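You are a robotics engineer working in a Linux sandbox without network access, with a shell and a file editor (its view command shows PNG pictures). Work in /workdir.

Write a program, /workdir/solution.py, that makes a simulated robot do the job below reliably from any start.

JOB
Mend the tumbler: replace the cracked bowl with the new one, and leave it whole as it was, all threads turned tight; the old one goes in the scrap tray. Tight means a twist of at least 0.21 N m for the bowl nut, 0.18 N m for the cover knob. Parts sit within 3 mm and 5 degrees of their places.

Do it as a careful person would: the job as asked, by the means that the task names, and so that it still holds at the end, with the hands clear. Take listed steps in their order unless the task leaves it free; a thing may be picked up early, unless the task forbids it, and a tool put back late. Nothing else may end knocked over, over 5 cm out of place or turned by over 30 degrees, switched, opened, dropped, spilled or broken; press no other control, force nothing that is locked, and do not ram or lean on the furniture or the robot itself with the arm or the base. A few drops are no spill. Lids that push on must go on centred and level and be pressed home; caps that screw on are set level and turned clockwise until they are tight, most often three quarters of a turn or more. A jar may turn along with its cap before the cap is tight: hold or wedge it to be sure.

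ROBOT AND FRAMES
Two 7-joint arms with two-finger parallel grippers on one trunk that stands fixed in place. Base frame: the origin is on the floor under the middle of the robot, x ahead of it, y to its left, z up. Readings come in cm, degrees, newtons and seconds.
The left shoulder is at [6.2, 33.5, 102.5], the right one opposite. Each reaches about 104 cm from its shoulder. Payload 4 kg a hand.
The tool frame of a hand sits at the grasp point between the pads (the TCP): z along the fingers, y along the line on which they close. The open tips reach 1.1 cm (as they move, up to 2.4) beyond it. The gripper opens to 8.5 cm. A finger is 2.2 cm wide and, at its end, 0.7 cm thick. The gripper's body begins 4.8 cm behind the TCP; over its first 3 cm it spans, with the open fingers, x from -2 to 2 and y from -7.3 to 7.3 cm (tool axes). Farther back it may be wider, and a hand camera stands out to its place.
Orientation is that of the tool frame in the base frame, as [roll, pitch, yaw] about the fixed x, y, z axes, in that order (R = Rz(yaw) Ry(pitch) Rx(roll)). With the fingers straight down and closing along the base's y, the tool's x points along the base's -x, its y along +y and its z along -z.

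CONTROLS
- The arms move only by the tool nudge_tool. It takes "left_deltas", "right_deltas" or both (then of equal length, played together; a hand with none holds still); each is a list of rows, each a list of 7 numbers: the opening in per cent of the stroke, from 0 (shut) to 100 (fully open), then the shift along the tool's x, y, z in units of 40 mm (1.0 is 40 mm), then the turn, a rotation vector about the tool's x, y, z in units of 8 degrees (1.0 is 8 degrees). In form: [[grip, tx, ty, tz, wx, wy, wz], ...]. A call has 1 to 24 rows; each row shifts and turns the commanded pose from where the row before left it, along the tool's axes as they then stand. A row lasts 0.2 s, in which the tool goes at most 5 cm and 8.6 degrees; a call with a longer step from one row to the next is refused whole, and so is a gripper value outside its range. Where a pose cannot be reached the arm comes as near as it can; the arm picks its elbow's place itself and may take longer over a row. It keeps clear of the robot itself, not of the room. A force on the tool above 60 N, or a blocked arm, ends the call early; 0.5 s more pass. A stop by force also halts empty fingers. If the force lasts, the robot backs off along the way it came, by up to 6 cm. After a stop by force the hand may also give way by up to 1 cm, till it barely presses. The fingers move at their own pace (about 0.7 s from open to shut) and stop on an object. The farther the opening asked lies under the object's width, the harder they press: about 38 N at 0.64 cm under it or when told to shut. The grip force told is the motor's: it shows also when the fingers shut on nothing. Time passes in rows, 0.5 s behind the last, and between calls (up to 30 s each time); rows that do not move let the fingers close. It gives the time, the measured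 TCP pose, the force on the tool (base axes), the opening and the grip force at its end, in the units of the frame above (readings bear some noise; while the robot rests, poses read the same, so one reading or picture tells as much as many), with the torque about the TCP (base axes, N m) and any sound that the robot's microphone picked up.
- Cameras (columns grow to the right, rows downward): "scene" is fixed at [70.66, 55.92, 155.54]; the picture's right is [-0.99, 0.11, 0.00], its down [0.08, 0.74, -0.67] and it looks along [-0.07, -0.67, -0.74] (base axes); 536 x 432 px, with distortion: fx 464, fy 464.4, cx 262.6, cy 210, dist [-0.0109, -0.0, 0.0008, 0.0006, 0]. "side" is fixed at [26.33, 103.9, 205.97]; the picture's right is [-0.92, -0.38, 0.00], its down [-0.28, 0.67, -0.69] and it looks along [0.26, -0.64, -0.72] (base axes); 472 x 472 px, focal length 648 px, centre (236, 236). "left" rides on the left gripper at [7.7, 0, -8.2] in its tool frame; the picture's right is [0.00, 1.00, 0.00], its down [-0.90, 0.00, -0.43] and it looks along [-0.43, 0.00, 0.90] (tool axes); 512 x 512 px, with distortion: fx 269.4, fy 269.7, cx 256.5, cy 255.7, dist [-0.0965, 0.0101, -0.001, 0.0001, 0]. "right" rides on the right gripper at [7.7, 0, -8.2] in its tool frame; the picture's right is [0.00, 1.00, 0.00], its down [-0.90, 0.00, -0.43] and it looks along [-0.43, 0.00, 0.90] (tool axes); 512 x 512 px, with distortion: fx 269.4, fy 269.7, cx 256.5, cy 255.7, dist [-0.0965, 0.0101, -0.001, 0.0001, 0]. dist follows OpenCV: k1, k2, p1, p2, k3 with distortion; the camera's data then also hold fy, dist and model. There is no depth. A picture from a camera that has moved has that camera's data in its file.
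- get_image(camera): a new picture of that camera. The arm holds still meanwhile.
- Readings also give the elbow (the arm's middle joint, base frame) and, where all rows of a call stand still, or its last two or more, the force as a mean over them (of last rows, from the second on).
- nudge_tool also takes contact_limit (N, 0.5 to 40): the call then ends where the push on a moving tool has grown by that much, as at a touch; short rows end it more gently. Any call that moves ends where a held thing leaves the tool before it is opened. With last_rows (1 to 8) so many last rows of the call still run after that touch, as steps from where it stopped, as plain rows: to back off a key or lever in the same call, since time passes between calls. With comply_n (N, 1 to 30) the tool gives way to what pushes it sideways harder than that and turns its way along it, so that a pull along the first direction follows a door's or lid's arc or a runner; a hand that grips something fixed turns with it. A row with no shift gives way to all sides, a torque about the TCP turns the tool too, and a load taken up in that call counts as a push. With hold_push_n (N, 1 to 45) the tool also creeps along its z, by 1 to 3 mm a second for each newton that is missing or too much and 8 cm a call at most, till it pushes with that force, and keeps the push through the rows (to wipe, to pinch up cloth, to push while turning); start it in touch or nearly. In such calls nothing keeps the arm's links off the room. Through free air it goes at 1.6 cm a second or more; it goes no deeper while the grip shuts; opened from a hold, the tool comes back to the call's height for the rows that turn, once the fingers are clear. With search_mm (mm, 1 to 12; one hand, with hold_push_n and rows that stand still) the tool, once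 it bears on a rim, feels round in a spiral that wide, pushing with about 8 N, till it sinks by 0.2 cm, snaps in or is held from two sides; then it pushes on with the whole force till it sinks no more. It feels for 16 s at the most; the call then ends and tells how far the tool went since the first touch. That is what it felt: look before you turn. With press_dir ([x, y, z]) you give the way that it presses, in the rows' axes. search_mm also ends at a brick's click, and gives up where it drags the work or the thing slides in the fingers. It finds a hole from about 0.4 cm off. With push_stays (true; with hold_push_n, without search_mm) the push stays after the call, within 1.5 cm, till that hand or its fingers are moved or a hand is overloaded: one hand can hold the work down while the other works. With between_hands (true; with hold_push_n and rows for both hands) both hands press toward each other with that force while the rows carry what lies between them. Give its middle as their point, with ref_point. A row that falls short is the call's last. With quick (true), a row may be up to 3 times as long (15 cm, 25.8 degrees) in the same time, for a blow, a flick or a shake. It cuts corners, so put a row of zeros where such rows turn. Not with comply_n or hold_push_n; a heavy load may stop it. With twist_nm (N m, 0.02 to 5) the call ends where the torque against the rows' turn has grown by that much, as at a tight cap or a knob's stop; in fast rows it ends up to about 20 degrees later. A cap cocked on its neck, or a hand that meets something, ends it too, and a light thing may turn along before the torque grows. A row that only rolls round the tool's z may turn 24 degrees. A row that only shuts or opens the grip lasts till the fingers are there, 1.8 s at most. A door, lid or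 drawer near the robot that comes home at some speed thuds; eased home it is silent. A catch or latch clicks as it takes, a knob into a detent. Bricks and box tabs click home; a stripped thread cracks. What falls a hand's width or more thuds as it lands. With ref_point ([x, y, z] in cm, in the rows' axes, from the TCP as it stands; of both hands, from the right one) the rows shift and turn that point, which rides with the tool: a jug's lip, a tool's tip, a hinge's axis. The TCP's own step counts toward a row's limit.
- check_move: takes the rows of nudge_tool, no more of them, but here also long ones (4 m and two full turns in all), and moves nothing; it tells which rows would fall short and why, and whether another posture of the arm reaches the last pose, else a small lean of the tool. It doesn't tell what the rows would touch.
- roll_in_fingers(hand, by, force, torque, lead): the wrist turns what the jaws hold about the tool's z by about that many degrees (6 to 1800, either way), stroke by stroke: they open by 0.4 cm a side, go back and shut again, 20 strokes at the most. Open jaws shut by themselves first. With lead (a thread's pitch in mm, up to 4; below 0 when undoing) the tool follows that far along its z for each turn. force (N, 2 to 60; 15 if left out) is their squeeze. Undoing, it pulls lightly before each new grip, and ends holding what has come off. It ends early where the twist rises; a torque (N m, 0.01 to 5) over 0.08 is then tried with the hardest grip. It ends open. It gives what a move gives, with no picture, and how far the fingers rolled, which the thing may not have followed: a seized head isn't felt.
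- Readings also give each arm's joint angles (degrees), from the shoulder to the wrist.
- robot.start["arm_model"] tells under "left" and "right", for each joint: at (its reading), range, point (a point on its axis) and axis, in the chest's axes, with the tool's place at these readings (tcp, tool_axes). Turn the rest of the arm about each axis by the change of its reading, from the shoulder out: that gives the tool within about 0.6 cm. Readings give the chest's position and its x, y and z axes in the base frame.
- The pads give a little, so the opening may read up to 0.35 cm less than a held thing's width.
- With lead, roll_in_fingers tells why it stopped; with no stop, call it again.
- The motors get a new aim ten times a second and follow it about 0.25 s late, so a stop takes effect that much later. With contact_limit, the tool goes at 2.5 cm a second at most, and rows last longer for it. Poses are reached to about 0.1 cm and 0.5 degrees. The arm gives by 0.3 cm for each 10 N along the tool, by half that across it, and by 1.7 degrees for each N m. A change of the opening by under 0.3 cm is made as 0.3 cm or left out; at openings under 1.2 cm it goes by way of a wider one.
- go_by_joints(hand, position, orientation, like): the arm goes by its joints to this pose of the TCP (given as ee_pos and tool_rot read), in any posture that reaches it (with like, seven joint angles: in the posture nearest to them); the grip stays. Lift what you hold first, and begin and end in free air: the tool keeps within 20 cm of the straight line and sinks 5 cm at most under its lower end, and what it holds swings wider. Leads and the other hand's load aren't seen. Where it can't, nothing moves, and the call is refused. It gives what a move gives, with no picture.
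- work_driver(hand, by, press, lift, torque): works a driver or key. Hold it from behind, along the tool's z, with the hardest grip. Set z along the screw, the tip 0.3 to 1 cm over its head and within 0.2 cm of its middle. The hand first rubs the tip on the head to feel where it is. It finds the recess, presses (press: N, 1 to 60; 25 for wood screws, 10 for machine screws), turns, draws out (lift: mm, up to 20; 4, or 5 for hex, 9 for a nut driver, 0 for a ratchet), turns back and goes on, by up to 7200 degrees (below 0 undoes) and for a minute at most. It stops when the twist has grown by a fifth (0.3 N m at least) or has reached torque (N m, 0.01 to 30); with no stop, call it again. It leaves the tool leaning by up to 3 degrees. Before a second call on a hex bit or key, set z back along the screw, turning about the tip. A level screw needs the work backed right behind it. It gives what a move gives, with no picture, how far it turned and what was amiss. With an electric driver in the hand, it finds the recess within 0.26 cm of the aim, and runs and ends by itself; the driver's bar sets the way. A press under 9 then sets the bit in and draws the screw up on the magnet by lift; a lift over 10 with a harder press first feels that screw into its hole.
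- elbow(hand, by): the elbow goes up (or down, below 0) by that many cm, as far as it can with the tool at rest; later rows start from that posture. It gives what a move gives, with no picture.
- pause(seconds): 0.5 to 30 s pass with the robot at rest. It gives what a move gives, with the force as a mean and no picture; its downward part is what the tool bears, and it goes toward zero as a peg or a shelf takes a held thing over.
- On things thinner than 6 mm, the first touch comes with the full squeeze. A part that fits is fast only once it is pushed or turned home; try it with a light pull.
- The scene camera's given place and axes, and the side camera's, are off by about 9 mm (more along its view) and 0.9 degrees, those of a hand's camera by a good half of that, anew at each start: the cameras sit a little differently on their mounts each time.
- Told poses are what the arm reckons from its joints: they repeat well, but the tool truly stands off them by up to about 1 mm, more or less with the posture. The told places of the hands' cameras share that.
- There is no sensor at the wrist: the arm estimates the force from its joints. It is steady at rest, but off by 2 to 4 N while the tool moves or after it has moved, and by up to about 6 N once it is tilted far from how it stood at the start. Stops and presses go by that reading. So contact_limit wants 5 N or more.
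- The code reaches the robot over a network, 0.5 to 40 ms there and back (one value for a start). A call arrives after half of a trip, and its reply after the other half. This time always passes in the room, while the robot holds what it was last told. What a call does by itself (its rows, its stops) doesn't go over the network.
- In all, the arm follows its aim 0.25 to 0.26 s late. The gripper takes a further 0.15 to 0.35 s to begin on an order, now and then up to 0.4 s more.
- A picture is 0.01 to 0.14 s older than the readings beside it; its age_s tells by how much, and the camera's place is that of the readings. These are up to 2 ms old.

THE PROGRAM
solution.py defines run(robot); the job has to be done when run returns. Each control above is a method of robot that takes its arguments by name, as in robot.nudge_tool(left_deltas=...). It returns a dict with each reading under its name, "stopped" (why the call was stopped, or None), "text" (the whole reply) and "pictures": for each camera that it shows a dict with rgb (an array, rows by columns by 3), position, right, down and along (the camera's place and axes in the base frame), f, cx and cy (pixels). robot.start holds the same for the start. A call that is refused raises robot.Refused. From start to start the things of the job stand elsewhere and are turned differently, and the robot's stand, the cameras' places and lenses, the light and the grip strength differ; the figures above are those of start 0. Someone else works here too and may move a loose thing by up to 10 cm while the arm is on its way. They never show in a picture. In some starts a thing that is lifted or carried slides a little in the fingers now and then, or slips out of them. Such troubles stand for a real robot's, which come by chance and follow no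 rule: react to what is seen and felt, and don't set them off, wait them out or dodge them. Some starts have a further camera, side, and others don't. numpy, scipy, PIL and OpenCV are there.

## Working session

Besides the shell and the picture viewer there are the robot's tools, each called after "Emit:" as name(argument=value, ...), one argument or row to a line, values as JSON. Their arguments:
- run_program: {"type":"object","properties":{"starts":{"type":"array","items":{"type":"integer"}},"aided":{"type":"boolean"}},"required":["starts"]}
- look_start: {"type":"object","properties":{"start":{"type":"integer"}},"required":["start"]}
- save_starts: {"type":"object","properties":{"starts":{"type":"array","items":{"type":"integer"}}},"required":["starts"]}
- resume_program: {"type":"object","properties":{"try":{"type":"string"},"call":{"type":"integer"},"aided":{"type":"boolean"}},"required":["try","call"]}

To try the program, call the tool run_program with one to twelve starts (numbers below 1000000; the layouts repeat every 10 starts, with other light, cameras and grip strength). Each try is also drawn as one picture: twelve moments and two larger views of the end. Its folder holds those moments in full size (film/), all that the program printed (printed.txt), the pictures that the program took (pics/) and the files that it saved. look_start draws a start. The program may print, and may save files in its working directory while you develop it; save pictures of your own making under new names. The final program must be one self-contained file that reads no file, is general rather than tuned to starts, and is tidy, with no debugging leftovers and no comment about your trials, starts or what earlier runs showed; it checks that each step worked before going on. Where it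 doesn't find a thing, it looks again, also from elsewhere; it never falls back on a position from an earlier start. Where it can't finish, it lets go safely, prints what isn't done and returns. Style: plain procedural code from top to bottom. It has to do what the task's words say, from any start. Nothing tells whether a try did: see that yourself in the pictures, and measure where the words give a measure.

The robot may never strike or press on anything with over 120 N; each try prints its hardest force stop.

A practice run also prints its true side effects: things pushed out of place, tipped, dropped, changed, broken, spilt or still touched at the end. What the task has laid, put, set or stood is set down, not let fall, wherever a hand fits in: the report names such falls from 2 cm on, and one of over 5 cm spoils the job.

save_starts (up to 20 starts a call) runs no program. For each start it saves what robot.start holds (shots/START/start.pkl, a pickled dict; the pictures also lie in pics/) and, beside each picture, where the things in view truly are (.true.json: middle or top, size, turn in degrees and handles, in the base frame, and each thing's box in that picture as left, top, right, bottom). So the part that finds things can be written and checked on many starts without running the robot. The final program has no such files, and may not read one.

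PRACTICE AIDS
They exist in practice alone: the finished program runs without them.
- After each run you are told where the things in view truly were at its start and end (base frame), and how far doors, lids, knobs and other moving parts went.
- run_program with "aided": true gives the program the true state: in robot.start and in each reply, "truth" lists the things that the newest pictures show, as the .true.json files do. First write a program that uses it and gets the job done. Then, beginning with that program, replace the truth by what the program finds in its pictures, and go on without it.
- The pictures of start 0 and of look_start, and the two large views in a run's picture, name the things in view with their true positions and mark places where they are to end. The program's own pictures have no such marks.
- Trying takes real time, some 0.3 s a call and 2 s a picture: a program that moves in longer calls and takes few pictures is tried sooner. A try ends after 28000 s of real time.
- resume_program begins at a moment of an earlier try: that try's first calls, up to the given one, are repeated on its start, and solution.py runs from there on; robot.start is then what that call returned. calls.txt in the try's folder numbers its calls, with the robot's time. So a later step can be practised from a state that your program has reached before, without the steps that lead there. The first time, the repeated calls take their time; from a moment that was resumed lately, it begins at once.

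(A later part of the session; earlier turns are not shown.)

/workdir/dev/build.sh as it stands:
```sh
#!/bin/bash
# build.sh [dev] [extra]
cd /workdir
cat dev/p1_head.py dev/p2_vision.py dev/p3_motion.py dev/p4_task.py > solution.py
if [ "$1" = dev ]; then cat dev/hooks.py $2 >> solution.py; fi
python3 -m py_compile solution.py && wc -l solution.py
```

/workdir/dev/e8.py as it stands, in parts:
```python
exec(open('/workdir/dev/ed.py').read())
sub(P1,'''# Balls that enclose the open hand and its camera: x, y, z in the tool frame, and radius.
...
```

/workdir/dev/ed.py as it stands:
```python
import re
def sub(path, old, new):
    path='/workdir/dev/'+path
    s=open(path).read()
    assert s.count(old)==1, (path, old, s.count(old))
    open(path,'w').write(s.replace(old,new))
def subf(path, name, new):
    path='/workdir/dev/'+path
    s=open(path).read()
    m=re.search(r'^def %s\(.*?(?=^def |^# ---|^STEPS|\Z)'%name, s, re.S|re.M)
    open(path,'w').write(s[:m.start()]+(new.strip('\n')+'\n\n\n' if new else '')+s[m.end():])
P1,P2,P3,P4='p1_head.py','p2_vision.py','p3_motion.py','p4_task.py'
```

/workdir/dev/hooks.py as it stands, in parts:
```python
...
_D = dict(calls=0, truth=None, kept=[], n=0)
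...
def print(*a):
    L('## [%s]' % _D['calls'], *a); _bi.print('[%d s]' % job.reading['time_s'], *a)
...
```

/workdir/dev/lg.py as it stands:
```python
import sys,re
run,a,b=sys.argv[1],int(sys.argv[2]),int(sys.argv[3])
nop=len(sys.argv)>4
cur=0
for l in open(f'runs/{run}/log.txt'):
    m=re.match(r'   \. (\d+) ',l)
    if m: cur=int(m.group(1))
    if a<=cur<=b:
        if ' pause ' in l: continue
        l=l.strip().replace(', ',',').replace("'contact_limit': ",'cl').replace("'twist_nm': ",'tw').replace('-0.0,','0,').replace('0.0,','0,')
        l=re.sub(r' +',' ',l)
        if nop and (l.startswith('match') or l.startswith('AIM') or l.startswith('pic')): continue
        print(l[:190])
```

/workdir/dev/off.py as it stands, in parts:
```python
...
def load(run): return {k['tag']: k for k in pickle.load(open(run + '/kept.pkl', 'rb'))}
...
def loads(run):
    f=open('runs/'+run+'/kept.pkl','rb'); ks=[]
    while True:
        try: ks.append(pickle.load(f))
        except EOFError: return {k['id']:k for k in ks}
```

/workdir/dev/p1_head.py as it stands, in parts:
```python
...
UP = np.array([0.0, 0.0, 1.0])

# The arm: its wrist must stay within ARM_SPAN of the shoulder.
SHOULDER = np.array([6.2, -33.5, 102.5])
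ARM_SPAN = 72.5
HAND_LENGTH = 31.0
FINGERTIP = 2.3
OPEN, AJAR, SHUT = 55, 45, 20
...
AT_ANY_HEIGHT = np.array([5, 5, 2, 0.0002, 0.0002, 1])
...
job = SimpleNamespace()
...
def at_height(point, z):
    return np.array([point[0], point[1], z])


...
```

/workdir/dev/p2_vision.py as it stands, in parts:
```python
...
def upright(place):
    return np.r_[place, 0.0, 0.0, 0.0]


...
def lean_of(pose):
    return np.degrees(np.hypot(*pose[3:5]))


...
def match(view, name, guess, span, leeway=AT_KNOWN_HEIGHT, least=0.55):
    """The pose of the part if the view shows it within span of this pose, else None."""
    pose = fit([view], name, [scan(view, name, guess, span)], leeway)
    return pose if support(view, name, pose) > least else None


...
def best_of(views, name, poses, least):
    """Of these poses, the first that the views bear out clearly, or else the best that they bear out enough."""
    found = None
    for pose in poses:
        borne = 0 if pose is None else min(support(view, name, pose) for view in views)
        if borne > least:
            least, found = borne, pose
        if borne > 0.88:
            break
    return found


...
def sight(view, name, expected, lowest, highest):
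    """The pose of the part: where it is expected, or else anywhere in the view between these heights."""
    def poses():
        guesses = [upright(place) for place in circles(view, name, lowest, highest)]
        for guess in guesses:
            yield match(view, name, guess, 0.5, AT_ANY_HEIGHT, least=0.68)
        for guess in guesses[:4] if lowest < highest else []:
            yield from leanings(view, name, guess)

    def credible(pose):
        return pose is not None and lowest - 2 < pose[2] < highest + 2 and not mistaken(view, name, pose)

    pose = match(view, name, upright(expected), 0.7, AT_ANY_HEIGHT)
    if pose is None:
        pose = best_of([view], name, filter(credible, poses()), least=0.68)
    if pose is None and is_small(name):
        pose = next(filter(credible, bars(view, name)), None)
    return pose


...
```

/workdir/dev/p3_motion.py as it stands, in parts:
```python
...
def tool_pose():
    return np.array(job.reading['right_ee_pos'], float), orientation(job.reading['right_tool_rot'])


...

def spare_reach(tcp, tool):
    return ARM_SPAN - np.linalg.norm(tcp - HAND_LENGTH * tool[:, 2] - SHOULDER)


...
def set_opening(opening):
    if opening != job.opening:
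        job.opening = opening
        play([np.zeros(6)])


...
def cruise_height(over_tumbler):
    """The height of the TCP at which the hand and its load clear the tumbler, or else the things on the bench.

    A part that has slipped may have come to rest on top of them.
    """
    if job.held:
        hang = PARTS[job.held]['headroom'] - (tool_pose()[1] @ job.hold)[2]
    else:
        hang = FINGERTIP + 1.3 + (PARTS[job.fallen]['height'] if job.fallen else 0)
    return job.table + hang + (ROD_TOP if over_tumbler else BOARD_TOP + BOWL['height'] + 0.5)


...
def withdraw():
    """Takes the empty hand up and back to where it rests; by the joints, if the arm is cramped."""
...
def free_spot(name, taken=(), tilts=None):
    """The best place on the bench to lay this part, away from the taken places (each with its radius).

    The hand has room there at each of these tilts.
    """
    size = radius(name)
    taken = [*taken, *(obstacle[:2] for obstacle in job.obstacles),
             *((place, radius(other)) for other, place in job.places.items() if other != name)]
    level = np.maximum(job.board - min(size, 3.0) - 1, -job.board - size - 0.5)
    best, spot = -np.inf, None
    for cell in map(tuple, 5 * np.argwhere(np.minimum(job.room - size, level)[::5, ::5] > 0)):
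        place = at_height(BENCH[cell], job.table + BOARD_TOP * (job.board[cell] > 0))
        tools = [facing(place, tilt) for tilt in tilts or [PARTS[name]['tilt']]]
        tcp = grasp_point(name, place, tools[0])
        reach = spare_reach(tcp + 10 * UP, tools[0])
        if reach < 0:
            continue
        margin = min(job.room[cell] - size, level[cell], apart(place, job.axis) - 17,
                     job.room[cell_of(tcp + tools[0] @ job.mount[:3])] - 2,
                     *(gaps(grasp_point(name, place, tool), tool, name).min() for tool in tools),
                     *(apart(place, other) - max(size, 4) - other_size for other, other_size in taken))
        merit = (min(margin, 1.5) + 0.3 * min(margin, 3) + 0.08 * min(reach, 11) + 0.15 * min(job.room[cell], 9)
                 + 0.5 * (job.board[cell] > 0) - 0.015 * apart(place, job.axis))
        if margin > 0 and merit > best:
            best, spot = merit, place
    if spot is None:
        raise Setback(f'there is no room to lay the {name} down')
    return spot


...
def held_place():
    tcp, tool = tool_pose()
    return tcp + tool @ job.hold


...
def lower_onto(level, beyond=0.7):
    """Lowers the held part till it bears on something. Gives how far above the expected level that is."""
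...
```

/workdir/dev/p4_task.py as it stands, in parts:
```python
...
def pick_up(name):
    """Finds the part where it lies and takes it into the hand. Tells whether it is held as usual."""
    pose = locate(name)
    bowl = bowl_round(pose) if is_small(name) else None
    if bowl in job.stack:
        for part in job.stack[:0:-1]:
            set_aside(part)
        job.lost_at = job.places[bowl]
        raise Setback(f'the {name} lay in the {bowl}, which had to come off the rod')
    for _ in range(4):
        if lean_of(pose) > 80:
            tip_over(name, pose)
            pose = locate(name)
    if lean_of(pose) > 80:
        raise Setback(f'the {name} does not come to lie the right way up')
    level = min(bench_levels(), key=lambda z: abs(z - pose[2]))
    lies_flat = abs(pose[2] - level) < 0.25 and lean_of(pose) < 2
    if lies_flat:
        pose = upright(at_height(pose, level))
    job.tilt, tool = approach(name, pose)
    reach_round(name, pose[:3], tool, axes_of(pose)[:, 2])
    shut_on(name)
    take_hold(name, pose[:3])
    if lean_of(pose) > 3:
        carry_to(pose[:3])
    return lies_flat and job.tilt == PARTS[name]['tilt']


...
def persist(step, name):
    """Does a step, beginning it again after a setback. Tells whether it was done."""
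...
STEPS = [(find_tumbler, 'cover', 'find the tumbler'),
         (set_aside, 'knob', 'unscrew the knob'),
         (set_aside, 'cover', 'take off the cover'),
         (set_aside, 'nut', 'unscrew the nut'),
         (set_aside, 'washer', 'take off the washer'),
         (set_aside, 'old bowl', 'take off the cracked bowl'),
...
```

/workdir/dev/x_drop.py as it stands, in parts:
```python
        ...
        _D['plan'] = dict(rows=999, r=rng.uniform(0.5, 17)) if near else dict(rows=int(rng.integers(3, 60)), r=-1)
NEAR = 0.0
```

```bash
cd /workdir && cat > dev/mkres.py <<'E'
# mkres.py run:statecall:call:first:last[:fallen] ... -> dev/x_resume.py
import sys,pickle,zlib,base64,re,numpy as np
table={}
for a in sys.argv[1:]:
    run,sc,call,first,last,*f=a.split(':')
    st=pickle.load(open(f'runs/{run}/state_{sc}.pkl','rb')); st.pop('room',None)
    if st.get('board') is not None: st['board']=st['board'].astype(np.float16)
    if f:
        st['fallen']=f[0]; st['stack']=[p for p in st['stack'] if p!=f[0]]; st['places'].pop(f[0],None)
    t=float([l.split()[1] for l in open(f'runs/{run}/calls.txt') if l.split()[0]==call][0])
    table[t]=(st,int(first),int(last))
blob=base64.b64encode(zlib.compress(pickle.dumps(table))).decode()
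open('dev/x_resume.py','w').write('''
import zlib as _z, base64 as _b
_TAB=_pk.loads(_z.decompress(_b.b64decode(%r)))
def _run(robot):
    t=min(_TAB,key=lambda x:abs(x-robot.start['time_s'])); st,first,last=_TAB[t]
    vars(job).update(st); job.robot=robot; job.reading=robot.start; job.aim=tool_pose(); job.opening=0; job.held=None
    if job.board is not None: job.board=job.board.astype(np.float32)
    if job.fallen: job.lost_at=at_height(job.aim[0],job.table)
    _D['cap']=t+CAP; _D['calls']=0
    set_opening(OPEN)
    if 'BEFORE' in globals(): BEFORE()
    for step,name,_ in STEPS[first:last+1]:
        if not persist(step,name): print('FAILED',name); break
    withdraw()
CAP=700
'''%blob)
E
grep -n "DROP washer" -A3 runs/013_start36/log.txt | tail -4 | cut -c1-140; grep STEP runs/013_start36/log.txt | cut -c1-50 | tail -3; sed -n 412,418p runs/013_start36/calls.txt;  sed -n 86,90p runs/013_start37/calls.txt; python3 dev/lg.py 013_start37 86 89 x | cut -c1-120
```

```text
595:DROP washer at [-1.   2.6 21.7] r 2.8 w 1.72 -> [([-1.5, 3.7, 10.6], 6)]
596-   . 414 n x6 g20 [-0.83, 16.88, 0.0, -0.0, -0.0, 14.44]  t843 p[68.28, -15.93, 98.3] r[180.0, -0.1, 15.8] F[1.3, 0.9, -0.2] T-0.08 w1.7
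597-## [414] Setback: the washer slipped out of the fingers.
598-   . 415 n x1 g55 [0.0, 0.0, 0.0, 0.0, 0.0, 0.0]  t844 p[68.29, -15.92, 98.3] r[180.0, -0.1, 15.8] F[1.5, 0.7, -0.3] T-0.09 w4.72  
STEP put_on new bowl call 330 t 704.2 cpu 38 j3 11
STEP put_on washer call 396 t 820.7 cpu 42 j3 22 a
STEP <lambda> None call 598 t 1227.9 cpu 122 j3 12
412 841.1 s nudge_tool
413 842.6 s nudge_tool
414 842.6 s get_image
415 843.9 s nudge_tool
416 844.8 s nudge_tool
417 846.8 s nudge_tool
418 849.0 s go_by_joints
86 197.0 s nudge_tool
87 198.1 s nudge_tool
88 198.1 s get_image
89 199.3 s nudge_tool
90 200.4 s nudge_tool
. 88 n x6 g20 [-0.02,16.52,0,-2.1,0,14.93] t198 p[65.31,-14.7,100.72] r[-179.7,-7.9,17.7] F[-0.5,0.1,-0.3] T-0.03 w1.72 
## [88] Setback: the cover slipped out of the fingers.
. 89 n x1 g55 [0,0,0,0,0,0.0] t199 p[65.31,-14.7,100.72] r[-179.7,-7.9,17.7] F[-0.5,0.2,-0.3] T-0.04 w4.72
```

```bash
cd /workdir && python3 dev/mkres.py 013_start38:17:87:1:1:knob 013_start37:72:90:2:2:cover 013_start36:396:416:8:8:washer && dev/build.sh dev dev/x_resume.py
```

```text
1340 solution.py
```

Emit:
resume_program(
  try="013_start38",
  call=87,
  aided=true,
)

```text
start 38: the program ran to its end; ended at 388 s after 90 calls; force stops 0; side effects: none; picture: runs/014_start38/film.png
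truly, at the start (base frame, cm): vibratory tumbler base middle [69.5, -13.3, 84.3], turned -88.0 degrees; new bowl middle [74.2, -36.9, 78.4], turned 132.0 degrees; tumbler cover middle [69.5, -13.3, 91.7], turned -88.0 degrees; cover knob middle [69.5, -13.3, 94.4], turned -88.0 degrees; cracked bowl middle [69.5, -13.3, 87.0], turned -88.0 degrees; scrap tray top [71.5, 10.7, 74.4], turned -83.0 degrees
truly, at the end (base frame, cm): vibratory tumbler base middle [69.5, -13.3, 84.3], turned -88.0 degrees; new bowl middle [74.2, -36.9, 78.4], turned 132.0 degrees; tumbler cover middle [69.5, -13.3, 91.7], turned -88.0 degrees; cover knob middle [62.0, -68.1, 74.9], turned 136.0 degrees; cracked bowl middle [69.5, -13.3, 87.0], turned -88.0 degrees; scrap tray top [71.5, 10.7, 74.4], turned -83.0 degrees; tumbler parts board middle [72.8, -45.5, 74.4], turned -91.0 degrees
[294 s] Setback: the arm fell short of its aim.
[298 s] Setback: the arm fell short of its aim.
[302 s] Setback: the arm fell short of its aim.
[305 s] Setback: the arm fell short of its aim.
[308 s] Setback: the arm fell short of its aim.
```

```bash
cd /workdir; python3 dev/lg.py 014_start38 0 100 x | cut -c1-185 | head -120
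```

```text
. 1 n x1 g55 [0,0,0,0,0,0.0] t220 p[65.49,-43.42,93.88] r[-180,0.2,-9.5] F[-0.9,-0.6,0.2] T-0.11 w4.64
STEP set_aside knob call 1 t 219.7 cpu 1 j3 26 axis [ 69.489 -13.246 74.002] table 74.00150507396299 mount [ 8.431 0.304 -8.293 -0.341 -0.35 1.551]
. 2 n x9 g55 [-4.11,-15.92,-18.73,1.64,20.15,-9.41] t222 p[59.84,-27.04,112.04] r[179.9,-20.1,0.2] F[-1.5,-1.9,1.5] T-0.07 w4.64
. 3 go_by_joints t224 p[42.02,-26.99,124.01] r[-179.6,-40,-0.3] F[-3.0,-2.6,0.0] T0.03 w4.64
. 5 go_by_joints t227 p[60.08,-26.97,111.94] r[179.8,-20.1,-0.1] F[-1.8,-1.5,1.2] T0.08 w4.64
SIGHT new bowl pic 1 [ 74.26 -36.9 74.98 0. 0. 0. ] sup 0.99 err [0.06 0. 0.08]
TRAY [71.8 10.8 74.402] err [0.3 0.1 0. ]
. 6 n x6 g55 [0.27,-11.27,12.01,3.33,-19.91,-17.7] t230 p[61.19,-15.47,100.07] r[180,0.1,17.9] F[0.1,-1.2,1.6] T-0.19 w4.64
SIGHT cover pic 2 [ 69.46 -13.25 89.97 -0. 0. 0. ] sup 0.98 err [-0.04 0.05 0.07]
. 8 n x3 g55 [8.43,0.3,0,0,0,-0.0] t232 p[69.31,-13.19,99.96] r[-179.9,0.1,17.9] F[-0.2,-0.4,1.3] T-0.03 w4.64
TRI knob None true [ 64.2 -35.3 74.9] ttilt 180.0 axis [ 69.489 -13.246] base [ 69.5 -13.3 74. 0. ]
. 10 n x6 g55 [-9.42,13.44,0,0,0,14.46] t234 p[62.83,-28.38,100.04] r[-179.8,-0.1,3.5] F[-0.8,-0.6,0.4] T-0.1 w4.64
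. 11 n x7 g55 [-5.23,13.55,12.2,0,0,12.79] t236 p[57.11,-41.67,87.71] r[-179.6,0.4,-9.2] F[-0.2,-0.8,0.3] T0.02 w4.64
SIGHT knob pic 4 [ 64.31 -35.22 74.9 0.3 -1.54 0. ] sup 0.11 err [0.11 0.08 0. ] ttilt 180.0
. 13 n x3 g55 [-2.16,-6.85,0,0,0,-7.8] t240 p[55.75,-34.59,87.82] r[-179.9,-0.1,-1.7] F[-0.5,-2.4,0.5] T-0.03 w4.64
SIGHT knob pic 5 [ 64.22 -35.27 74.79 -0. 0. 5.07] sup 0.94 err [ 0.02 0.03 -0.11] ttilt 180.0
. 15 n x4 g55 [7.62,0.35,1.21,-0.01,24.0,0.05] t241 p[63.51,-35.23,87.7] r[-179.9,-23.7,-1.8] F[-2.1,-1.3,0.0] T-0.17 w4.64
. 16 n x13 g55 [-2.53,0,5.68,0,0,0.0] {cl6} t244 p[63.61,-35.25,81.58] r[-180,-23.9,-1.8] F[-2.0,-2.3,0.8] T0.07 w4.64
TRI knob [ 64.222 -35.273 74.768 0. 0. 5.057] sup 0.94 0.82 err [ 0.02 0.03 -0.13] ttilt 180.0 axis [ 69.489 -13.246] base [ 69.5 -13.3 74. 0. ]
. 18 n x3 g55 [2.53,0,-5.68,0,0,0.0] t246 p[63.54,-35.23,87.78] r[-180,-23.9,-1.8] F[-1.5,-2.6,0.5] T0.04 w4.64
. 19 n x18 g55 [0.33,-0.02,0,0,-23.11,-137.13] t250 p[63.8,-34.92,87.8] r[180,23.9,133.6] F[-1.1,-1.7,2.2] T0.0 w4.64
. 20 n x23 g55 [4.06,0,9.12,0,0,0.0] {cl7} t256 p[63.74,-34.76,77.72] r[-180,23.8,133.5] F[-1.6,-1.8,2.8] T0.05 w4.64
. 21 n x1 g20 [0,0,0,0,0,0.0] t257 p[63.74,-34.76,77.72] r[-180,23.8,133.5] F[-1.7,-2.0,2.8] T0.04 w3.0
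. 22 n x3 g20 [-3.43,0,-7.71,0,0,0.0] t258 p[63.71,-34.84,86.2] r[180,23.7,133.5] F[-0.4,-1.0,1.3] T-0.05 w3.0
. 23 n x16 g20 [4.83,-7.93,-2.38,38.57,6.84,118.72] t262 p[56.01,-25.99,86.22] r[-179.8,12.3,9.0] F[0.6,-1.6,1.3] T-0.2 w3.0
. 24 n x9 g20 [-1.32,0,0.25,0,65.0,-0.0] t265 p[54.76,-26.11,85.57] r[-179.4,-52.9,8.1] F[-2.6,-2.3,1.1] T0.01 w3.0
. 25 n x16 g20 [-6.05,0,4.56,0,0,0.0] {cl6} t268 p[54.84,-26.1,77.8] r[-179.5,-52.8,8.1] F[-1.4,-2.8,-0.1] T0.15 w3.0
. 26 n x13 g20 [-2.47,0,1.86,0,0,0.0] {cl6} t271 p[54.8,-26.15,76.72] r[-179.5,-52.8,8.1] F[-1.9,-1.9,0.3] T0.07 w3.0 STOP stopped in row 8 (right hand): the force on the tool changed b
LOWER knob onto 74.00 above 0.25
. 27 n x1 g55 [0,0,0,0,0,0.0] t272 p[54.8,-26.15,76.71] r[-179.5,-52.8,8.1] F[-1.3,-1.8,-0.9] T0.08 w4.68
. 28 n x4 g55 [7.39,-0.05,-5.61,0,0,0.0] t273 p[54.75,-26.11,86.02] r[-179.5,-52.9,8.1] F[-0.9,-1.8,-0.6] T-0.11 w4.68
. 29 n x7 g55 [-6.03,-0.27,-3.5,-0.25,-52.8,-0.2] t276 p[47.58,-26.93,85.98] r[179.8,-0.3,8.9] F[-0.9,-1.0,1.8] T-0.13 w4.68
SIGHT knob pic 7 [ 56.27 -25.84 74. -1.57 0.06 0. ] sup 0.30 err [ 0.17 -0.04 0.3 ] ttilt 90.0
. 31 n x4 g55 [8.94,-0.39,-0.7,1.13,-11.96,10.73] t280 p[56.56,-25.81,86.0] r[-179.9,11.9,-1.8] F[-0.6,-1.9,1.6] T-0.2 w4.68
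. 32 n x21 g55 [1.94,0,9.12,0,0,0.0] {cl7} t285 p[56.57,-25.77,76.75] r[-179.9,11.8,-1.8] F[-0.3,-0.2,2.0] T-0.08 w4.68
. 33 n x1 g20 [0,0,0,0,0,0.0] t286 p[56.56,-25.77,76.73] r[-179.9,11.8,-1.8] F[-0.5,-0.5,2.1] T-0.09 w3.08
. 34 n x4 g20 [-1.99,0,-9.34,0,0,0.0] t287 p[56.5,-25.82,86.42] r[-179.9,11.8,-1.8] F[0,1.1,0.1] T-0.25 w3.08
. 35 n x2 g20 [-0.25,0.1,0.05,-2.24,0,-10.53] t288 p[56.22,-25.85,86.36] r[-179.9,11.8,9.0] F[0.2,-1.9,1.2] T-0.18 w3.08
. 36 n x10 g20 [-1.7,0,0.29,0,77.0,0.0] t291 p[54.87,-26.12,85.51] r[179.7,-54.4,9.1] F[-2.4,-2.0,-0.4] T-0.12 w3.04
. 37 n x2 g20 [-0.31,0.05,0.04,-0.16,10.6,0.3] t292 p[54.95,-26.06,85.42] r[179.7,-55.1,9.1] F[-2.8,-2.2,-0.4] T-0.05 w3.04
. 38 n x2 g20 [-0.28,0.1,-0.09,-0.17,9.9,0.29] t293 p[54.96,-26.09,85.45] r[179.8,-55.9,9.0] F[-3.6,-1.5,-0.6] T-0.13 w3.04
. 39 n x2 g20 [-0.3,0.06,-0.08,-0.18,9.1,0.23] t294 p[54.92,-26.12,85.43] r[179.7,-56.3,9.1] F[-3.3,-1.7,-0.3] T-0.07 w3.04
## [39] Setback: the arm fell short of its aim.
. 40 n x1 g20 [0.34,0,-0.23,0,0,0.0] t295 p[54.95,-26.13,85.88] r[179.7,-56.4,9.1] F[-2.4,-3.1,0.2] T0.12 w3.04
. 41 n x2 g20 [-0.1,0.04,-0.16,-0.17,8.7,0.29] t296 p[55.0,-26.21,85.82] r[-179.9,-56.6,8.6] F[-3.2,-2.9,0.1] T0.16 w3.04
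. 42 n x2 g20 [-0.12,-0.06,-0.22,-0.13,8.4,0.01] t297 p[54.98,-26.13,85.85] r[-179.9,-56.6,8.7] F[-3.3,-2.5,-0.1] T0.08 w3.04
. 43 n x2 g20 [-0.14,0.02,-0.2,-0.22,8.4,0.06] t298 p[54.99,-26.13,85.85] r[-179.9,-56.7,8.7] F[-3.4,-2.4,-0.2] T0.07 w3.04
. 44 n x2 g20 [-0.14,0.02,-0.21,-0.22,8.3,0.06] t299 p[54.98,-26.13,85.85] r[-179.8,-56.6,8.7] F[-3.5,-2.3,0.8] T0.02 w3.04
## [44] Setback: the arm fell short of its aim.
. 45 n x2 g20 [-0.14,0.02,-0.2,-0.32,8.4,0.05] t300 p[54.99,-26.13,85.85] r[-179.9,-56.6,8.7] F[-3.4,-2.4,0.8] T0.02 w3.04
. 46 n x2 g20 [-0.15,0.02,-0.21,-0.22,8.4,0.06] t300 p[55.0,-26.13,85.87] r[-179.8,-56.6,8.7] F[-3.7,-2.5,0.8] T0.04 w3.04
. 47 n x2 g20 [-0.17,0.02,-0.2,-0.32,8.4,0.05] t301 p[55.05,-26.2,85.81] r[-179.8,-57.3,8.7] F[-3.3,-2.0,0.9] T-0.06 w3.04
. 48 n x1 g20 [-0.14,-0.06,-0.26,-0.32,7.7,0.05] t302 p[55.13,-26.15,85.85] r[-179.8,-57.4,8.7] F[-2.8,-1.4,0.6] T-0.11 w3.04
## [48] Setback: the arm fell short of its aim.
. 49 n x1 g20 [-0.23,-0.02,-0.31,-0.32,7.6,0.05] t303 p[55.28,-26.12,85.8] r[-179.7,-58.0,8.6] F[-3.3,-1.7,0.7] T-0.1 w3.04
. 50 n x1 g20 [-0.27,-0.01,-0.47,-0.33,7.0,-0.0] t304 p[55.29,-26.13,85.81] r[-179.8,-58.0,8.6] F[-2.9,-1.7,0.7] T-0.09 w3.04
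. 51 n x1 g20 [-0.28,-0.02,-0.47,-0.23,7.0,0.0] t305 p[55.45,-26.11,85.83] r[-179.9,-58.5,8.7] F[-2.8,-0.8,1.0] T-0.22 w3.04
. 52 n x1 g20 [-0.38,-0.03,-0.6,-0.22,6.5,0.06] t305 p[55.46,-26.1,85.84] r[-179.9,-58.5,8.7] F[-3.0,-1.5,1.0] T-0.15 w3.04
## [52] Setback: the arm fell short of its aim.
. 53 n x1 g20 [-0.41,-0.02,-0.59,-0.22,6.5,0.06] t306 p[55.59,-26.09,85.84] r[-179.9,-59.2,8.7] F[-4.4,-1.4,0.6] T-0.18 w3.04
. 54 n x1 g20 [-0.47,-0.03,-0.71,-0.22,5.8,0.06] t307 p[55.58,-26.08,85.82] r[-179.9,-59.2,8.7] F[-4.4,-1.3,0.9] T-0.19 w3.04
. 55 n x1 g20 [-0.45,-0.02,-0.71,-0.22,5.8,0.06] t308 p[55.74,-26.05,85.86] r[-179.9,-59.2,8.7] F[-4.1,-2.2,0.0] T0.01 w3.04
. 56 n x1 g20 [-0.57,-0.01,-0.83,-0.22,5.8,0.06] t308 p[55.71,-26.03,85.81] r[-179.8,-59.9,8.6] F[-4.0,-2.4,0.3] T0.05 w3.04
## [56] Setback: the arm fell short of its aim.
. 57 n x24 g20 [-5.18,0.01,3.0,0,0,0.0] {cl6} t314 p[55.77,-26.13,79.62] r[-179.9,-59.9,8.7] F[-2.5,-0.9,1.9] T-0.14 w3.04
. 58 n x17 g20 [-3.67,0.01,2.13,0,0,0.0] {cl6} t318 p[55.84,-26.07,76.14] r[-180,-60.1,8.8] F[-3.3,-1.5,-0.9] T-0.14 w3.04 STOP stopped in row 17 (right hand): the force on the tool cha
LOWER knob onto 74.00 above -0.13
. 59 n x1 g55 [0,0,0,0,0,0.0] t319 p[55.83,-26.07,76.13] r[-179.3,-59.7,8.2] F[-2.9,-1.9,-0.9] T-0.14 w4.72
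. 60 n x4 g55 [8.55,0,-4.92,0,0,0.0] t320 p[55.83,-26.04,85.99] r[-179.3,-59.6,8.2] F[-2.7,-1.4,1.3] T-0.16 w4.72
. 61 n x9 g55 [20.1,1.05,-16.19,-5.78,-40.02,6.88] t323 p[60.25,-27.06,111.9] r[180,-19.5,-0.3] F[-1.8,-1.9,0.1] T-0.05 w4.72
. 62 go_by_joints t335 p[42.01,-23.01,123.95] r[-179.8,-40.2,0.0] F[-3.6,-0.4,0.7] T-0.22 w4.72
. 64 go_by_joints t337 p[60.04,-27.01,111.99] r[-179.7,-19.9,0.0] F[-2.5,-1.8,1.5] T0.03 w4.72
SIGHT new bowl pic 8 [ 74.3 -36.95 75. 0. 0. 0. ] sup 0.99 err [ 0.1 -0.05 0.1 ]
TRAY [71.8 10.6 74.402] err [ 0.3 -0.1 0. ]
. 65 n x8 g55 [4.06,-4.33,14.57,9.75,-18.33,-57.09] t341 p[64.69,-20.26,98.19] r[-180,0.1,57.8] F[-1.1,-1.1,0.4] T-0.12 w4.72
SIGHT cover pic 9 [ 69.48 -13.26 89.96 -0. 0. 0. ] sup 0.97 err [-0.02 0.04 0.06]
. 67 n x3 g55 [8.43,0.3,0,0,0,-0.0] t343 p[69.46,-13.32,98.12] r[180,0.1,57.6] F[-0.2,-1.8,1.3] T-0.13 w4.72
TRI knob None true [ 56.4 -25.9 74. ] axis [ 69.489 -13.246] base [ 69.5 -13.3 74. 0. ]
. 69 n x6 g55 [-15.96,5.53,0,0,0,12.79] t345 p[64.1,-29.33,98.27] r[179.8,-0.1,44.8] F[0.5,-1.4,1.5] T-0.14 w4.72
. 70 n x8 g55 [-16.02,10.36,12.2,0,0,14.46] t347 p[58.0,-47.51,86.1] r[179.8,0.1,30.4] F[0,-1.0,1.4] T0.01 w4.72
SIGHT knob pic 11 None true [ 56.4 -25.9 74. ]
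. 72 n x5 g55 [0.69,-3.62,-13.99,-0.27,25.0,1.22] t351 p[54.7,-45.24,100.14] r[179.5,-24.7,29.6] F[-3.5,-3.0,0.7] T-0.07 w4.72
SIGHT knob pic 12 [ 56.87 -28.6 79.05 -0. -0. 2.56] sup 0.71 err [ 0.47 -2.7 5.05]
. 74 n x7 g55 [-0.34,-11.15,14.02,3.55,-24.83,-16.01] t356 p[50.7,-34.5,86.09] r[179.5,-0.1,45.4] F[-0.3,-0.6,1.7] T-0.15 w4.72
SIGHT knob pic 13 [ 56.36 -25.89 73.99 0. -0. 2.97] sup 0.93 err [-0.04 0.01 -0.01]
. 76 n x1 g55 [1.57,-1.8,0,0,0,-3.1] t359 p[50.55,-32.11,86.07] r[179.6,-0.1,48.6] F[-0.6,-1.1,0.5] T-0.09 w4.72
SIGHT knob pic 14 [ 56.39 -25.85 74.02 -0. -0. 2.95] sup 0.93 err [-0.01 0.05 0.02]
. 78 n x5 g55 [8.07,-2.01,0,0,0,39.96] t361 p[56.43,-25.92,86.06] r[179.6,0.2,8.5] F[-1.0,-1.9,0.6] T-0.12 w4.72
. 79 n x11 g55 [0,0,5.44,0,0,0.0] {cl6} t364 p[56.4,-25.96,80.62] r[179.6,0.2,8.7] F[-0.2,-1.7,1.3] T-0.02 w4.72
TRI knob [ 56.387 -25.872 74.023 -0. 0. 2.935] sup 0.94 0.82 err [-0.01 0.03 0.02] axis [ 69.489 -13.246] base [ 69.5 -13.3 74. 0. ]
. 81 n x1 g55 [0,0.02,0,0,0,0.02] t365 p[56.4,-25.96,80.66] r[179.6,0.1,8.7] F[-0.1,-1.7,1.4] T-0.03 w4.72
. 82 n x9 g55 [0,0,4.01,0,0,0.0] {cl7} t367 p[56.38,-25.98,76.51] r[179.6,0.2,8.7] F[-1.4,-1.0,0.9] T-0.02 w4.72
. 83 n x1 g20 [0,0,0,0,0,0.0] t369 p[56.38,-25.98,76.53] r[179.6,0.2,8.7] F[-1.4,-1.0,1.4] T-0.03 w2.92
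. 84 n x4 g20 [0,0,-9.48,0,0,0.0] t370 p[56.37,-25.94,86.12] r[179.6,0.2,8.7] F[-1.8,-0.5,0.0] T-0.14 w2.92
. 85 n x15 g20 [12.69,39.63,0,0,0,40.37] t374 p[61.94,-68.1,86.31] r[179.6,-0.2,-31.8] F[-1.2,-1.3,1.0] T-0.06 w2.96
. 86 n x17 g20 [0,0,8.0,0,0,0.0] {cl6} t378 p[62.01,-68.05,78.29] r[179.6,-0.2,-31.8] F[-1.5,-0.4,0.5] T0.03 w2.96
. 87 n x13 g20 [0,0,3.1,0,0,0.0] {cl6} t380 p[62.07,-68.08,76.54] r[179.6,-0.2,-31.8] F[-2.0,-2.1,0.1] T0.03 w2.96 STOP stopped in row 11 (right hand): the force on the tool changed by 
LOWER knob onto 74.00 above 0.01
. 88 n x1 g55 [0,0,0,0,0,0.0] t382 p[62.01,-68.05,76.55] r[179.6,-0.2,-31.8] F[-2.1,-1.5,-0.3] T0.01 w4.72
. 89 n x4 g55 [0.03,0.07,-9.46,0,0,0.0] t383 p[61.94,-68.11,85.94] r[179.6,-0.2,-31.8] F[-2.2,-0.4,1.6] T-0.16 w4.72
. 90 n x17 g55 [-9.38,-38.54,-26.68,5.99,19.4,-31.39] t388 p[59.77,-27.25,112.02] r[-179.9,-19.8,-0.1] F[-1.6,-0.4,1.2] T0.0 w4.72
```

```bash
cd /workdir && python3 - <<'E'
exec(open('/workdir/dev/ed.py').read())
sub(P1,'''# The arm: its wrist must stay within ARM_SPAN of the shoulder.
SHOULDER = np.array([6.2, -33.5, 102.5])
ARM_SPAN = 72.5
''','''# The arm: its wrist must stay between ARM_FOLDED and ARM_SPAN from the shoulder.
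SHOULDER = np.array([6.2, -33.5, 102.5])
ARM_FOLDED, ARM_SPAN = 27.5, 72.5
''')
sub(P3,'''    return ARM_SPAN - np.linalg.norm(tcp - HAND_LENGTH * tool[:, 2] - SHOULDER)
''','''    return ARM_SPAN - wrist_distance(tcp, tool)
''')
sub(P3,'''def spare_reach(''','''def wrist_distance(tcp, tool):
    return np.linalg.norm(tcp - HAND_LENGTH * tool[:, 2] - SHOULDER)


def spare_reach(''')
sub(P3,'''        if reach < 0:
            continue''','''        if reach < 0 or wrist_distance(tcp + 10 * UP, tools[-1]) < ARM_FOLDED:
            continue''')
sub(P4,'''    if job.held:
        lower_onto(job.table)
''','''    if job.held:
        lower_onto(job.table)
        job.lost_at = held_place()
''')
E
dev/build.sh dev dev/x_resume.py
```

```text
1345 solution.py
```

Emit:
resume_program(
  try="013_start37",
  call=90,
  aided=true,
)

```text
start 37: the program ran to its end; ended at 296 s after 33 calls; force stops 0; side effects: none; picture: runs/015_start37/film.png
truly, at the start (base frame, cm): vibratory tumbler base middle [61.5, -4.3, 84.3], turned -107.0 degrees; new bowl middle [63.0, -42.3, 78.4], turned -53.0 degrees; tumbler cover middle [61.5, -4.3, 91.7], turned -107.0 degrees; cover knob middle [61.5, -4.3, 94.4], turned -107.0 degrees; cracked bowl middle [61.5, -4.3, 87.0], turned -107.0 degrees; scrap tray top [63.5, 20.8, 74.4], turned -73.0 degrees; scrap tray middle [63.5, 20.8, 75.3], turned -73.0 degrees
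truly, at the end (base frame, cm): vibratory tumbler base middle [61.5, -4.3, 84.3], turned -107.0 degrees; new bowl middle [63.0, -42.3, 78.4], turned -53.0 degrees; spacer washer middle [61.5, -4.3, 89.5], turned -107.0 degrees; tumbler cover middle [69.9, -26.0, 76.7], turned -127.0 degrees; bowl nut middle [61.5, -4.3, 90.7], turned -107.0 degrees; cover knob middle [55.1, -24.9, 75.8], turned -36.0 degrees; cracked bowl middle [61.5, -4.3, 87.0], turned -107.0 degrees; scrap tray top [63.5, 20.8, 74.4], turned -73.0 degrees; tumbler parts board middle [67.0, -33.9, 74.4], turned -89.0 degrees
```

Emit:
resume_program(
  try="013_start36",
  call=416,
  aided=true,
)

```text
start 36: the program ran to its end; ended at 1062 s after 127 calls; force stops 0; side effects: none; picture: runs/016_start36/film.png
truly, at the start (base frame, cm): vibratory tumbler base middle [68.3, -15.9, 84.3], turned -68.0 degrees; new bowl middle [63.3, -49.5, 78.4], turned 43.0 degrees; tumbler cover middle [68.3, -15.9, 91.7], turned -68.0 degrees; cover knob middle [68.3, -15.9, 94.4], turned -68.0 degrees; cracked bowl middle [68.3, -15.9, 87.0], turned -68.0 degrees; scrap tray top [72.9, 10.3, 74.4], turned -115.0 degrees; scrap tray middle [72.9, 10.3, 75.3], turned -115.0 degrees
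truly, at the end (base frame, cm): vibratory tumbler base middle [68.3, -15.9, 84.3], turned -68.0 degrees; new bowl middle [68.2, -15.9, 87.0], turned 73.0 degrees; spacer washer middle [68.4, -15.9, 89.5], turned -160.0 degrees; tumbler cover middle [79.0, -39.9, 76.7], turned -88.0 degrees; bowl nut middle [56.1, -29.9, 74.7], turned 19.0 degrees; cover knob middle [57.1, -71.0, 74.9], turned 94.0 degrees; cracked bowl middle [73.0, 10.2, 77.9], turned -50.0 degrees; scrap tray top [72.9, 10.3, 74.4], turned -115.0 degrees; tumbler parts board middle [72.7, -47.5, 74.4], turned -84.0 degrees
[913 s] Setback: the washer lay in the new bowl, which had to come off the rod.
[967 s] Setback: the new bowl lay awkwardly and is laid down afresh.
```

```bash
cd /workdir; python3 dev/lg.py 015_start37 5 30 x | cut -c1-175 | head -40; echo; python3 dev/lg.py 016_start36 0 127 x | grep -E "^##|SIGHT|TRI|LOWER|STOP|g45|HELD" | cut -c1-175
```

```text
. 5 go_by_joints t208 p[60.05,-26.97,111.93] r[-179.9,-20.2,-0.1] F[-2.0,0.4,-1.0] T0.03 w4.72
SIGHT new bowl pic 1 [ 62.88 -42.26 74.92 0. -0. 0. ] sup 0.96 err [-0.12 0.04 0.02]
TRAY [63.6 21. 74.342] err [ 0.1 0.2 -0.06]
. 6 n x8 g55 [-3.5,-19.34,9.1,4.82,-19.82,-27.6] t211 p[54.29,-8.38,101.76] r[-180,0.3,27.8] F[0,-0.4,-0.5] T-0.03 w4.72
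SIGHT old bowl pic 2 None true [61.5 -4.3 83.5]
. 8 n x4 g55 [0.41,9.68,0.06,-0.71,7.98,10.15] t214 p[58.54,-17.19,101.81] r[179.9,-7.7,17.5] F[-1.0,0.2,-1.0] T-0.01 w4.72
SIGHT cover pic 3 [63.21 -8.59 90.38 0.25 -0.6 0. ] sup 1.00 err [-0.49 0.91 6.68] ttilt 37.0
. 10 n x2 g55 [0.03,-5.72,0,0.83,0,-5.9] t223 p[56.75,-11.73,101.8] r[179.9,-7.6,23.8] F[0.2,-0.2,-0.5] T-0.01 w4.72
SIGHT cover pic 4 [62.44 -6.73 90.53 -0.21 0.49 0. ] sup 0.89 err [-1.26 2.77 6.83] ttilt 37.0
. 12 n x1 g55 [0.05,-1.79,0.01,0.26,0,-1.83] t232 p[56.07,-10.06,101.8] r[179.9,-7.6,25.2] F[0,-1.4,-0.4] T0.0 w4.72
SIGHT cover pic 5 [63.2 -8.58 90.43 0.25 -0.6 0. ] sup 1.00 err [-0.5 0.92 6.73] ttilt 37.0
. 14 n x3 g55 [-4.04,5.14,-0.96,-1.6,16.99,5.4] t240 p[54.29,-16.43,101.89] r[-179.8,-24.7,20.0] F[-1.6,0.4,-0.8] T-0.26 w4.72
SIGHT cover pic 6 [62.02 -7.62 90.42 -0.58 0.06 0. ] sup 0.87 err [-1.68 1.88 6.72] ttilt 37.0
. 16 n x3 g55 [3.06,-4.68,1.05,1.43,-16.99,-4.84] t255 p[55.62,-10.94,101.79] r[-180,-7.5,24.9] F[-2.4,-0.7,-0.1] T0.01 w4.72
SIGHT cover pic 7 [63.21 -8.6 90.41 0.25 -0.6 0. ] sup 1.00 err [-0.49 0.9 6.71] ttilt 37.0
. 18 n x5 g55 [7.55,3.96,0.04,36.53,0.72,6.38] t268 p[64.07,-11.5,101.91] r[-142.8,-6.5,18.9] F[-0.1,1.5,2.8] T-0.18 w4.72
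TRI cover [63.226 -8.598 90.42 0.256 -0.594 0. ] sup 1.00 1.00 err [-0.47 0.9 6.72] ttilt 37.0 axis [61.489 -4.34 ] base [61.5 -4.3 74. 0. ]
. 20 n x2 g55 [0.48,4.38,-3.27,-0.03,-0.15,0.05] t270 p[66.34,-16.63,101.77] r[-142.5,-6.4,18.8] F[-0.9,0.6,1.7] T-0.02 w4.72
. 21 n x1 g55 [0.12,-0.03,0.08,-0.18,0.15,0.01] t270 p[66.42,-16.46,101.74] r[-142.7,-6.3,18.8] F[-1.2,0.3,1.5] T-0.17 w4.72
. 22 n x21 g55 [-1.27,0,9.01,0,0,0.0] {cl7} t275 p[64.22,-11.41,94.48] r[-142.6,-6.3,18.8] F[0.5,0.9,2.3] T-0.01 w4.72
. 23 n x1 g20 [0,0,0,0,0,0.0] t276 p[64.23,-11.44,94.51] r[-142.6,-6.3,18.8] F[0.3,0.6,2.6] T-0.02 w3.0
. 24 n x11 g20 [0.59,-3.14,-4.12,0,0,0.0] {cl12} t279 p[64.2,-11.4,99.65] r[-142.7,-6.3,18.8] F[1.3,-0.1,1.2] T-0.19 w3.0
. 25 n x5 g20 [-0.18,-2.79,1.12,-36.69,-0.14,-5.16] t281 p[62.96,-8.62,99.68] r[179.7,-7.7,23.6] F[0.1,-0.7,-1.9] T0.06 w3.0
. 26 n x3 g20 [0.14,0,-1.01,0,0,0.0] {cl12} t282 p[62.96,-8.53,100.71] r[179.8,-7.8,23.6] F[-0.1,0.2,-1.1] T-0.18 w3.0
. 27 n x5 g20 [0.44,12.13,0.06,-1.53,0,10.92] t284 p[67.33,-19.88,100.62] r[179.8,-7.7,12.6] F[-2.1,-0.5,-2.5] T0.03 w3.0
. 28 n x5 g20 [-0.47,6.33,12.25,-0.82,0,5.8] t285 p[69.63,-26.02,88.54] r[179.7,-7.9,6.7] F[-0.2,0,-1.2] T0.13 w3.0
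. 29 n x15 g20 [-0.99,0,7.03,0,0,0.0] {cl6} t289 p[69.61,-25.98,81.37] r[179.8,-7.8,6.5] F[-1.9,-0.3,-1.5] T0.14 w3.0
. 30 n x13 g20 [-0.43,0,3.07,0,0,0.0] {cl6} t291 p[69.68,-26.04,79.98] r[-179.8,-7.9,6.5] F[-2.1,-0.1,-1.2] T0.07 w3.0 STOP stopped in row 9 (right hand): the force on the too
LOWER cover onto 74.84 above 0.06

SIGHT new bowl pic 2 [ 68.38 -15.95 83.37 0. -0. 0. ] sup 0.95 err [-0.02 -0.05 -0.13]
TRI washer [ 68.475 -15.909 88.503 0. -0. 0. ] sup 0.80 0.67 err [ 1.57 -3.71 4.6 ] ttilt 6.0 axis [ 68.363 -15.901] base [ 68.3 -15.9 74. 0. ]
SIGHT washer pic 4 [ 69.14 -15.47 66.75 -0. -0. 0. ] sup 0.56 err [ 2.24 -3.27 -17.15] ttilt 6.0
. 13 n x24 g55 [4.84,0,10.87,0,0,0.0] {cl6} t866 p[68.89,-14.96,88.03] r[179.9,24.2,106.1] F[1.0,-0.3,0.8] T-0.13 w4.76 STOP stopped in row 24 (right hand): the force on the t
TRI washer None axis [ 68.363 -15.901] base [ 68.3 -15.9 74. 0. ]
SIGHT washer pic 6 [ 66.95 -12.22 83.98 -0. -0. 0. ] sup 0.88 err [ 0.05 -0.02 0.08] ttilt 6.0
SIGHT washer pic 7 [ 66.96 -12.23 83.95 0. 0. 0. ] sup 1.00 err [ 0.06 -0.03 0.05] ttilt 6.0
SIGHT new bowl pic 9 [ 68.45 -15.92 83.37 -0. -0. 0. ] sup 0.95 err [ 0.05 -0.02 -0.13]
TRI new bowl [ 68.481 -15.958 83.377 -0.008 0.014 0. ] sup 0.94 0.89 err [ 0.08 -0.06 -0.12] axis [ 68.363 -15.901] base [ 68.3 -15.9 74. 0. ]
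. 36 n x13 g20 [-1.31,0,2.81,0,0,0.0] {cl6} t912 p[63.76,-51.93,80.53] r[-179.9,-25.0,-17.7] F[0.2,0.4,-1.9] T-0.26 w3.12 STOP stopped in row 8 (right hand): the force on the 
LOWER new bowl onto 74.85 above 0.03
## [37] Setback: the washer lay in the new bowl,which had to come off the rod.
SIGHT new bowl pic 11 [ 64.35 -52.14 74.62 0. -0. 0. ] sup 0.99 err [-0.15 -0.04 -0.28]
SIGHT base pic 12 [ 68.35 -15.9 73.7 -0. 0. 0. ] sup 0.99 err [ 0.05 0. -0.3 ]
SIGHT washer pic 13 [ 65.31 -48.27 75.3 -0. -0. 0. ] sup 0.98 err [ 0.01 -0.07 -0. ] ttilt 6.0
SIGHT washer pic 14 [ 65.31 -48.26 75.14 -0. -0. 0. ] sup 1.00 err [ 0.01 -0.06 -0.16] ttilt 6.0
. 51 n x1 g45 [0,0,0,0,0,0.0] t936 p[65.18,-48.76,85.96] r[-179.9,-18.1,76.0] F[-0.2,-0.5,-0.2] T-0.13 w3.88
. 52 n x18 g45 [-2.5,0,7.68,0,0,0.0] {cl7} t940 p[65.19,-48.77,77.82] r[-179.9,-18.1,76.0] F[0.6,0,0.9] T-0.09 w3.88
. 57 n x13 g20 [-0.96,0,2.95,0,0,0.0] {cl6} t951 p[58.53,-37.99,77.43] r[179.7,-18.1,-4.7] F[-0.2,0.1,1.3] T0.01 w3.0 STOP stopped in row 10 (right hand): the force on the too
LOWER washer onto 74.85 above -0.10
SIGHT base pic 15 [ 68.31 -15.94 73.72 -0. 0. 0. ] sup 1.00 err [ 0.01 -0.04 -0.28]
SIGHT new bowl pic 16 [ 64.47 -52.05 74.86 0. -0. 0. ] sup 0.97 err [-0.03 0.05 -0.04]
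TRI new bowl [ 64.43 -51.955 74.904 0.001 -0.035 0. ] sup 0.98 1.00 err [-0.07 0.14 0. ] axis [ 68.306 -15.938] base [ 68.3 -15.9 74. 0. ]
## [70] Setback: the new bowl lay awkwardly and is laid down afresh.
. 74 n x13 g20 [-1.31,0,2.81,0,0,0.0] {cl6} t977 p[72.43,-55.94,80.54] r[-179.7,-24.9,-18.8] F[-0.1,0.3,1.0] T-0.18 w3.16 STOP stopped in row 9 (right hand): the force on the 
LOWER new bowl onto 74.85 above -0.01
SIGHT base pic 18 [ 68.28 -15.92 73.67 0. 0. 0. ] sup 1.00 err [-0.02 -0.02 -0.33]
SIGHT new bowl pic 19 [ 73.12 -56.15 74.89 0. -0. 0. ] sup 0.99 err [ 0.02 -0.05 -0.01]
TRI new bowl [ 73.146 -56.105 74.896 -0.011 -0.009 0. ] sup 0.99 0.98 err [ 0.05 -0. -0. ] axis [ 68.277 -15.923] base [ 68.3 -15.9 74. 0. ]
HELD new bowl [-0.08 -0. -0.03] true [-0.05 -0.01 -0.08]
. 96 n x8 g20 [-0.85,0,1.81,0,0,0.0] {cl6} t1014 p[67.65,-16.1,89.17] r[179.9,-25.2,16.0] F[0.8,-0.3,0.6] T-0.01 w3.16 STOP stopped in row 8 (right hand): the force on the too
LOWER new bowl onto 83.45 above -0.01
SIGHT new bowl pic 22 [ 68.23 -15.99 83.37 -0. -0. 0. ] sup 0.94 err [ 0.03 -0.09 -0.13]
TRI new bowl [ 68.17 -16.048 83.386 0.016 0.019 0. ] sup 0.94 0.83 err [-0.03 -0.15 -0.11] axis [ 68.277 -15.923] base [ 68.3 -15.9 74. 0. ]
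SIGHT new bowl pic 24 [ 68.2 -15.97 83.39 -0. -0. 0. ] sup 0.94 err [-0. -0.07 -0.11]
SIGHT washer pic 25 [ 59.18 -38.13 74.88 0. 0. 0. ] sup 0.99 err [-0.02 -0.13 -0.02]
TRI washer [ 59.175 -38.069 74.776 0. -0. 0. ] sup 0.91 0.99 err [-0.02 -0.07 -0.12] axis [ 68.277 -15.923] base [ 68.3 -15.9 74. 0. ]
HELD washer [0.03 0.02 0. ] true [ 0.02 -0.03 -0.05]
. 120 n x6 g20 [0,0,1.46,0,0,0.0] {cl6} t1052 p[68.38,-15.89,91.64] r[-180,-0.1,15.8] F[0.9,0.4,2.5] T-0.02 w3.0 STOP stopped in row 6 (right hand): the force on the tool chan
LOWER washer onto 89.05 above 0.01
SIGHT new bowl pic 28 [ 68.2 -16.02 83.42 -0. -0. 0. ] sup 0.92 err [ 0. -0.12 -0.08]
TRI washer [ 68.371 -15.993 89.074 0. -0. 0. ] sup 0.87 0.71 err [-0.03 -0.09 -0.03] axis [ 68.277 -15.923] base [ 68.3 -15.9 74. 0. ]
```

```bash
cd /workdir && python3 - <<'E'
exec(open('/workdir/dev/ed.py').read())
sub(P2,'''    pose = match(view, name, upright(expected), 0.7, AT_ANY_HEIGHT)
    if pose is None:
''','''    pose = match(view, name, upright(expected), 0.7, AT_ANY_HEIGHT)
    if not credible(pose):
''')
sub(P2,"borne > 0.88","borne > 0.9")
sub(P4,"lean_of(pose) < 2\n","lean_of(pose) < 3\n")
sub('x_drop.py','NEAR = 0.0','NEAR = 0.4')
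E
dev/build.sh dev dev/x_drop.py
```

```text
1364 solution.py
```

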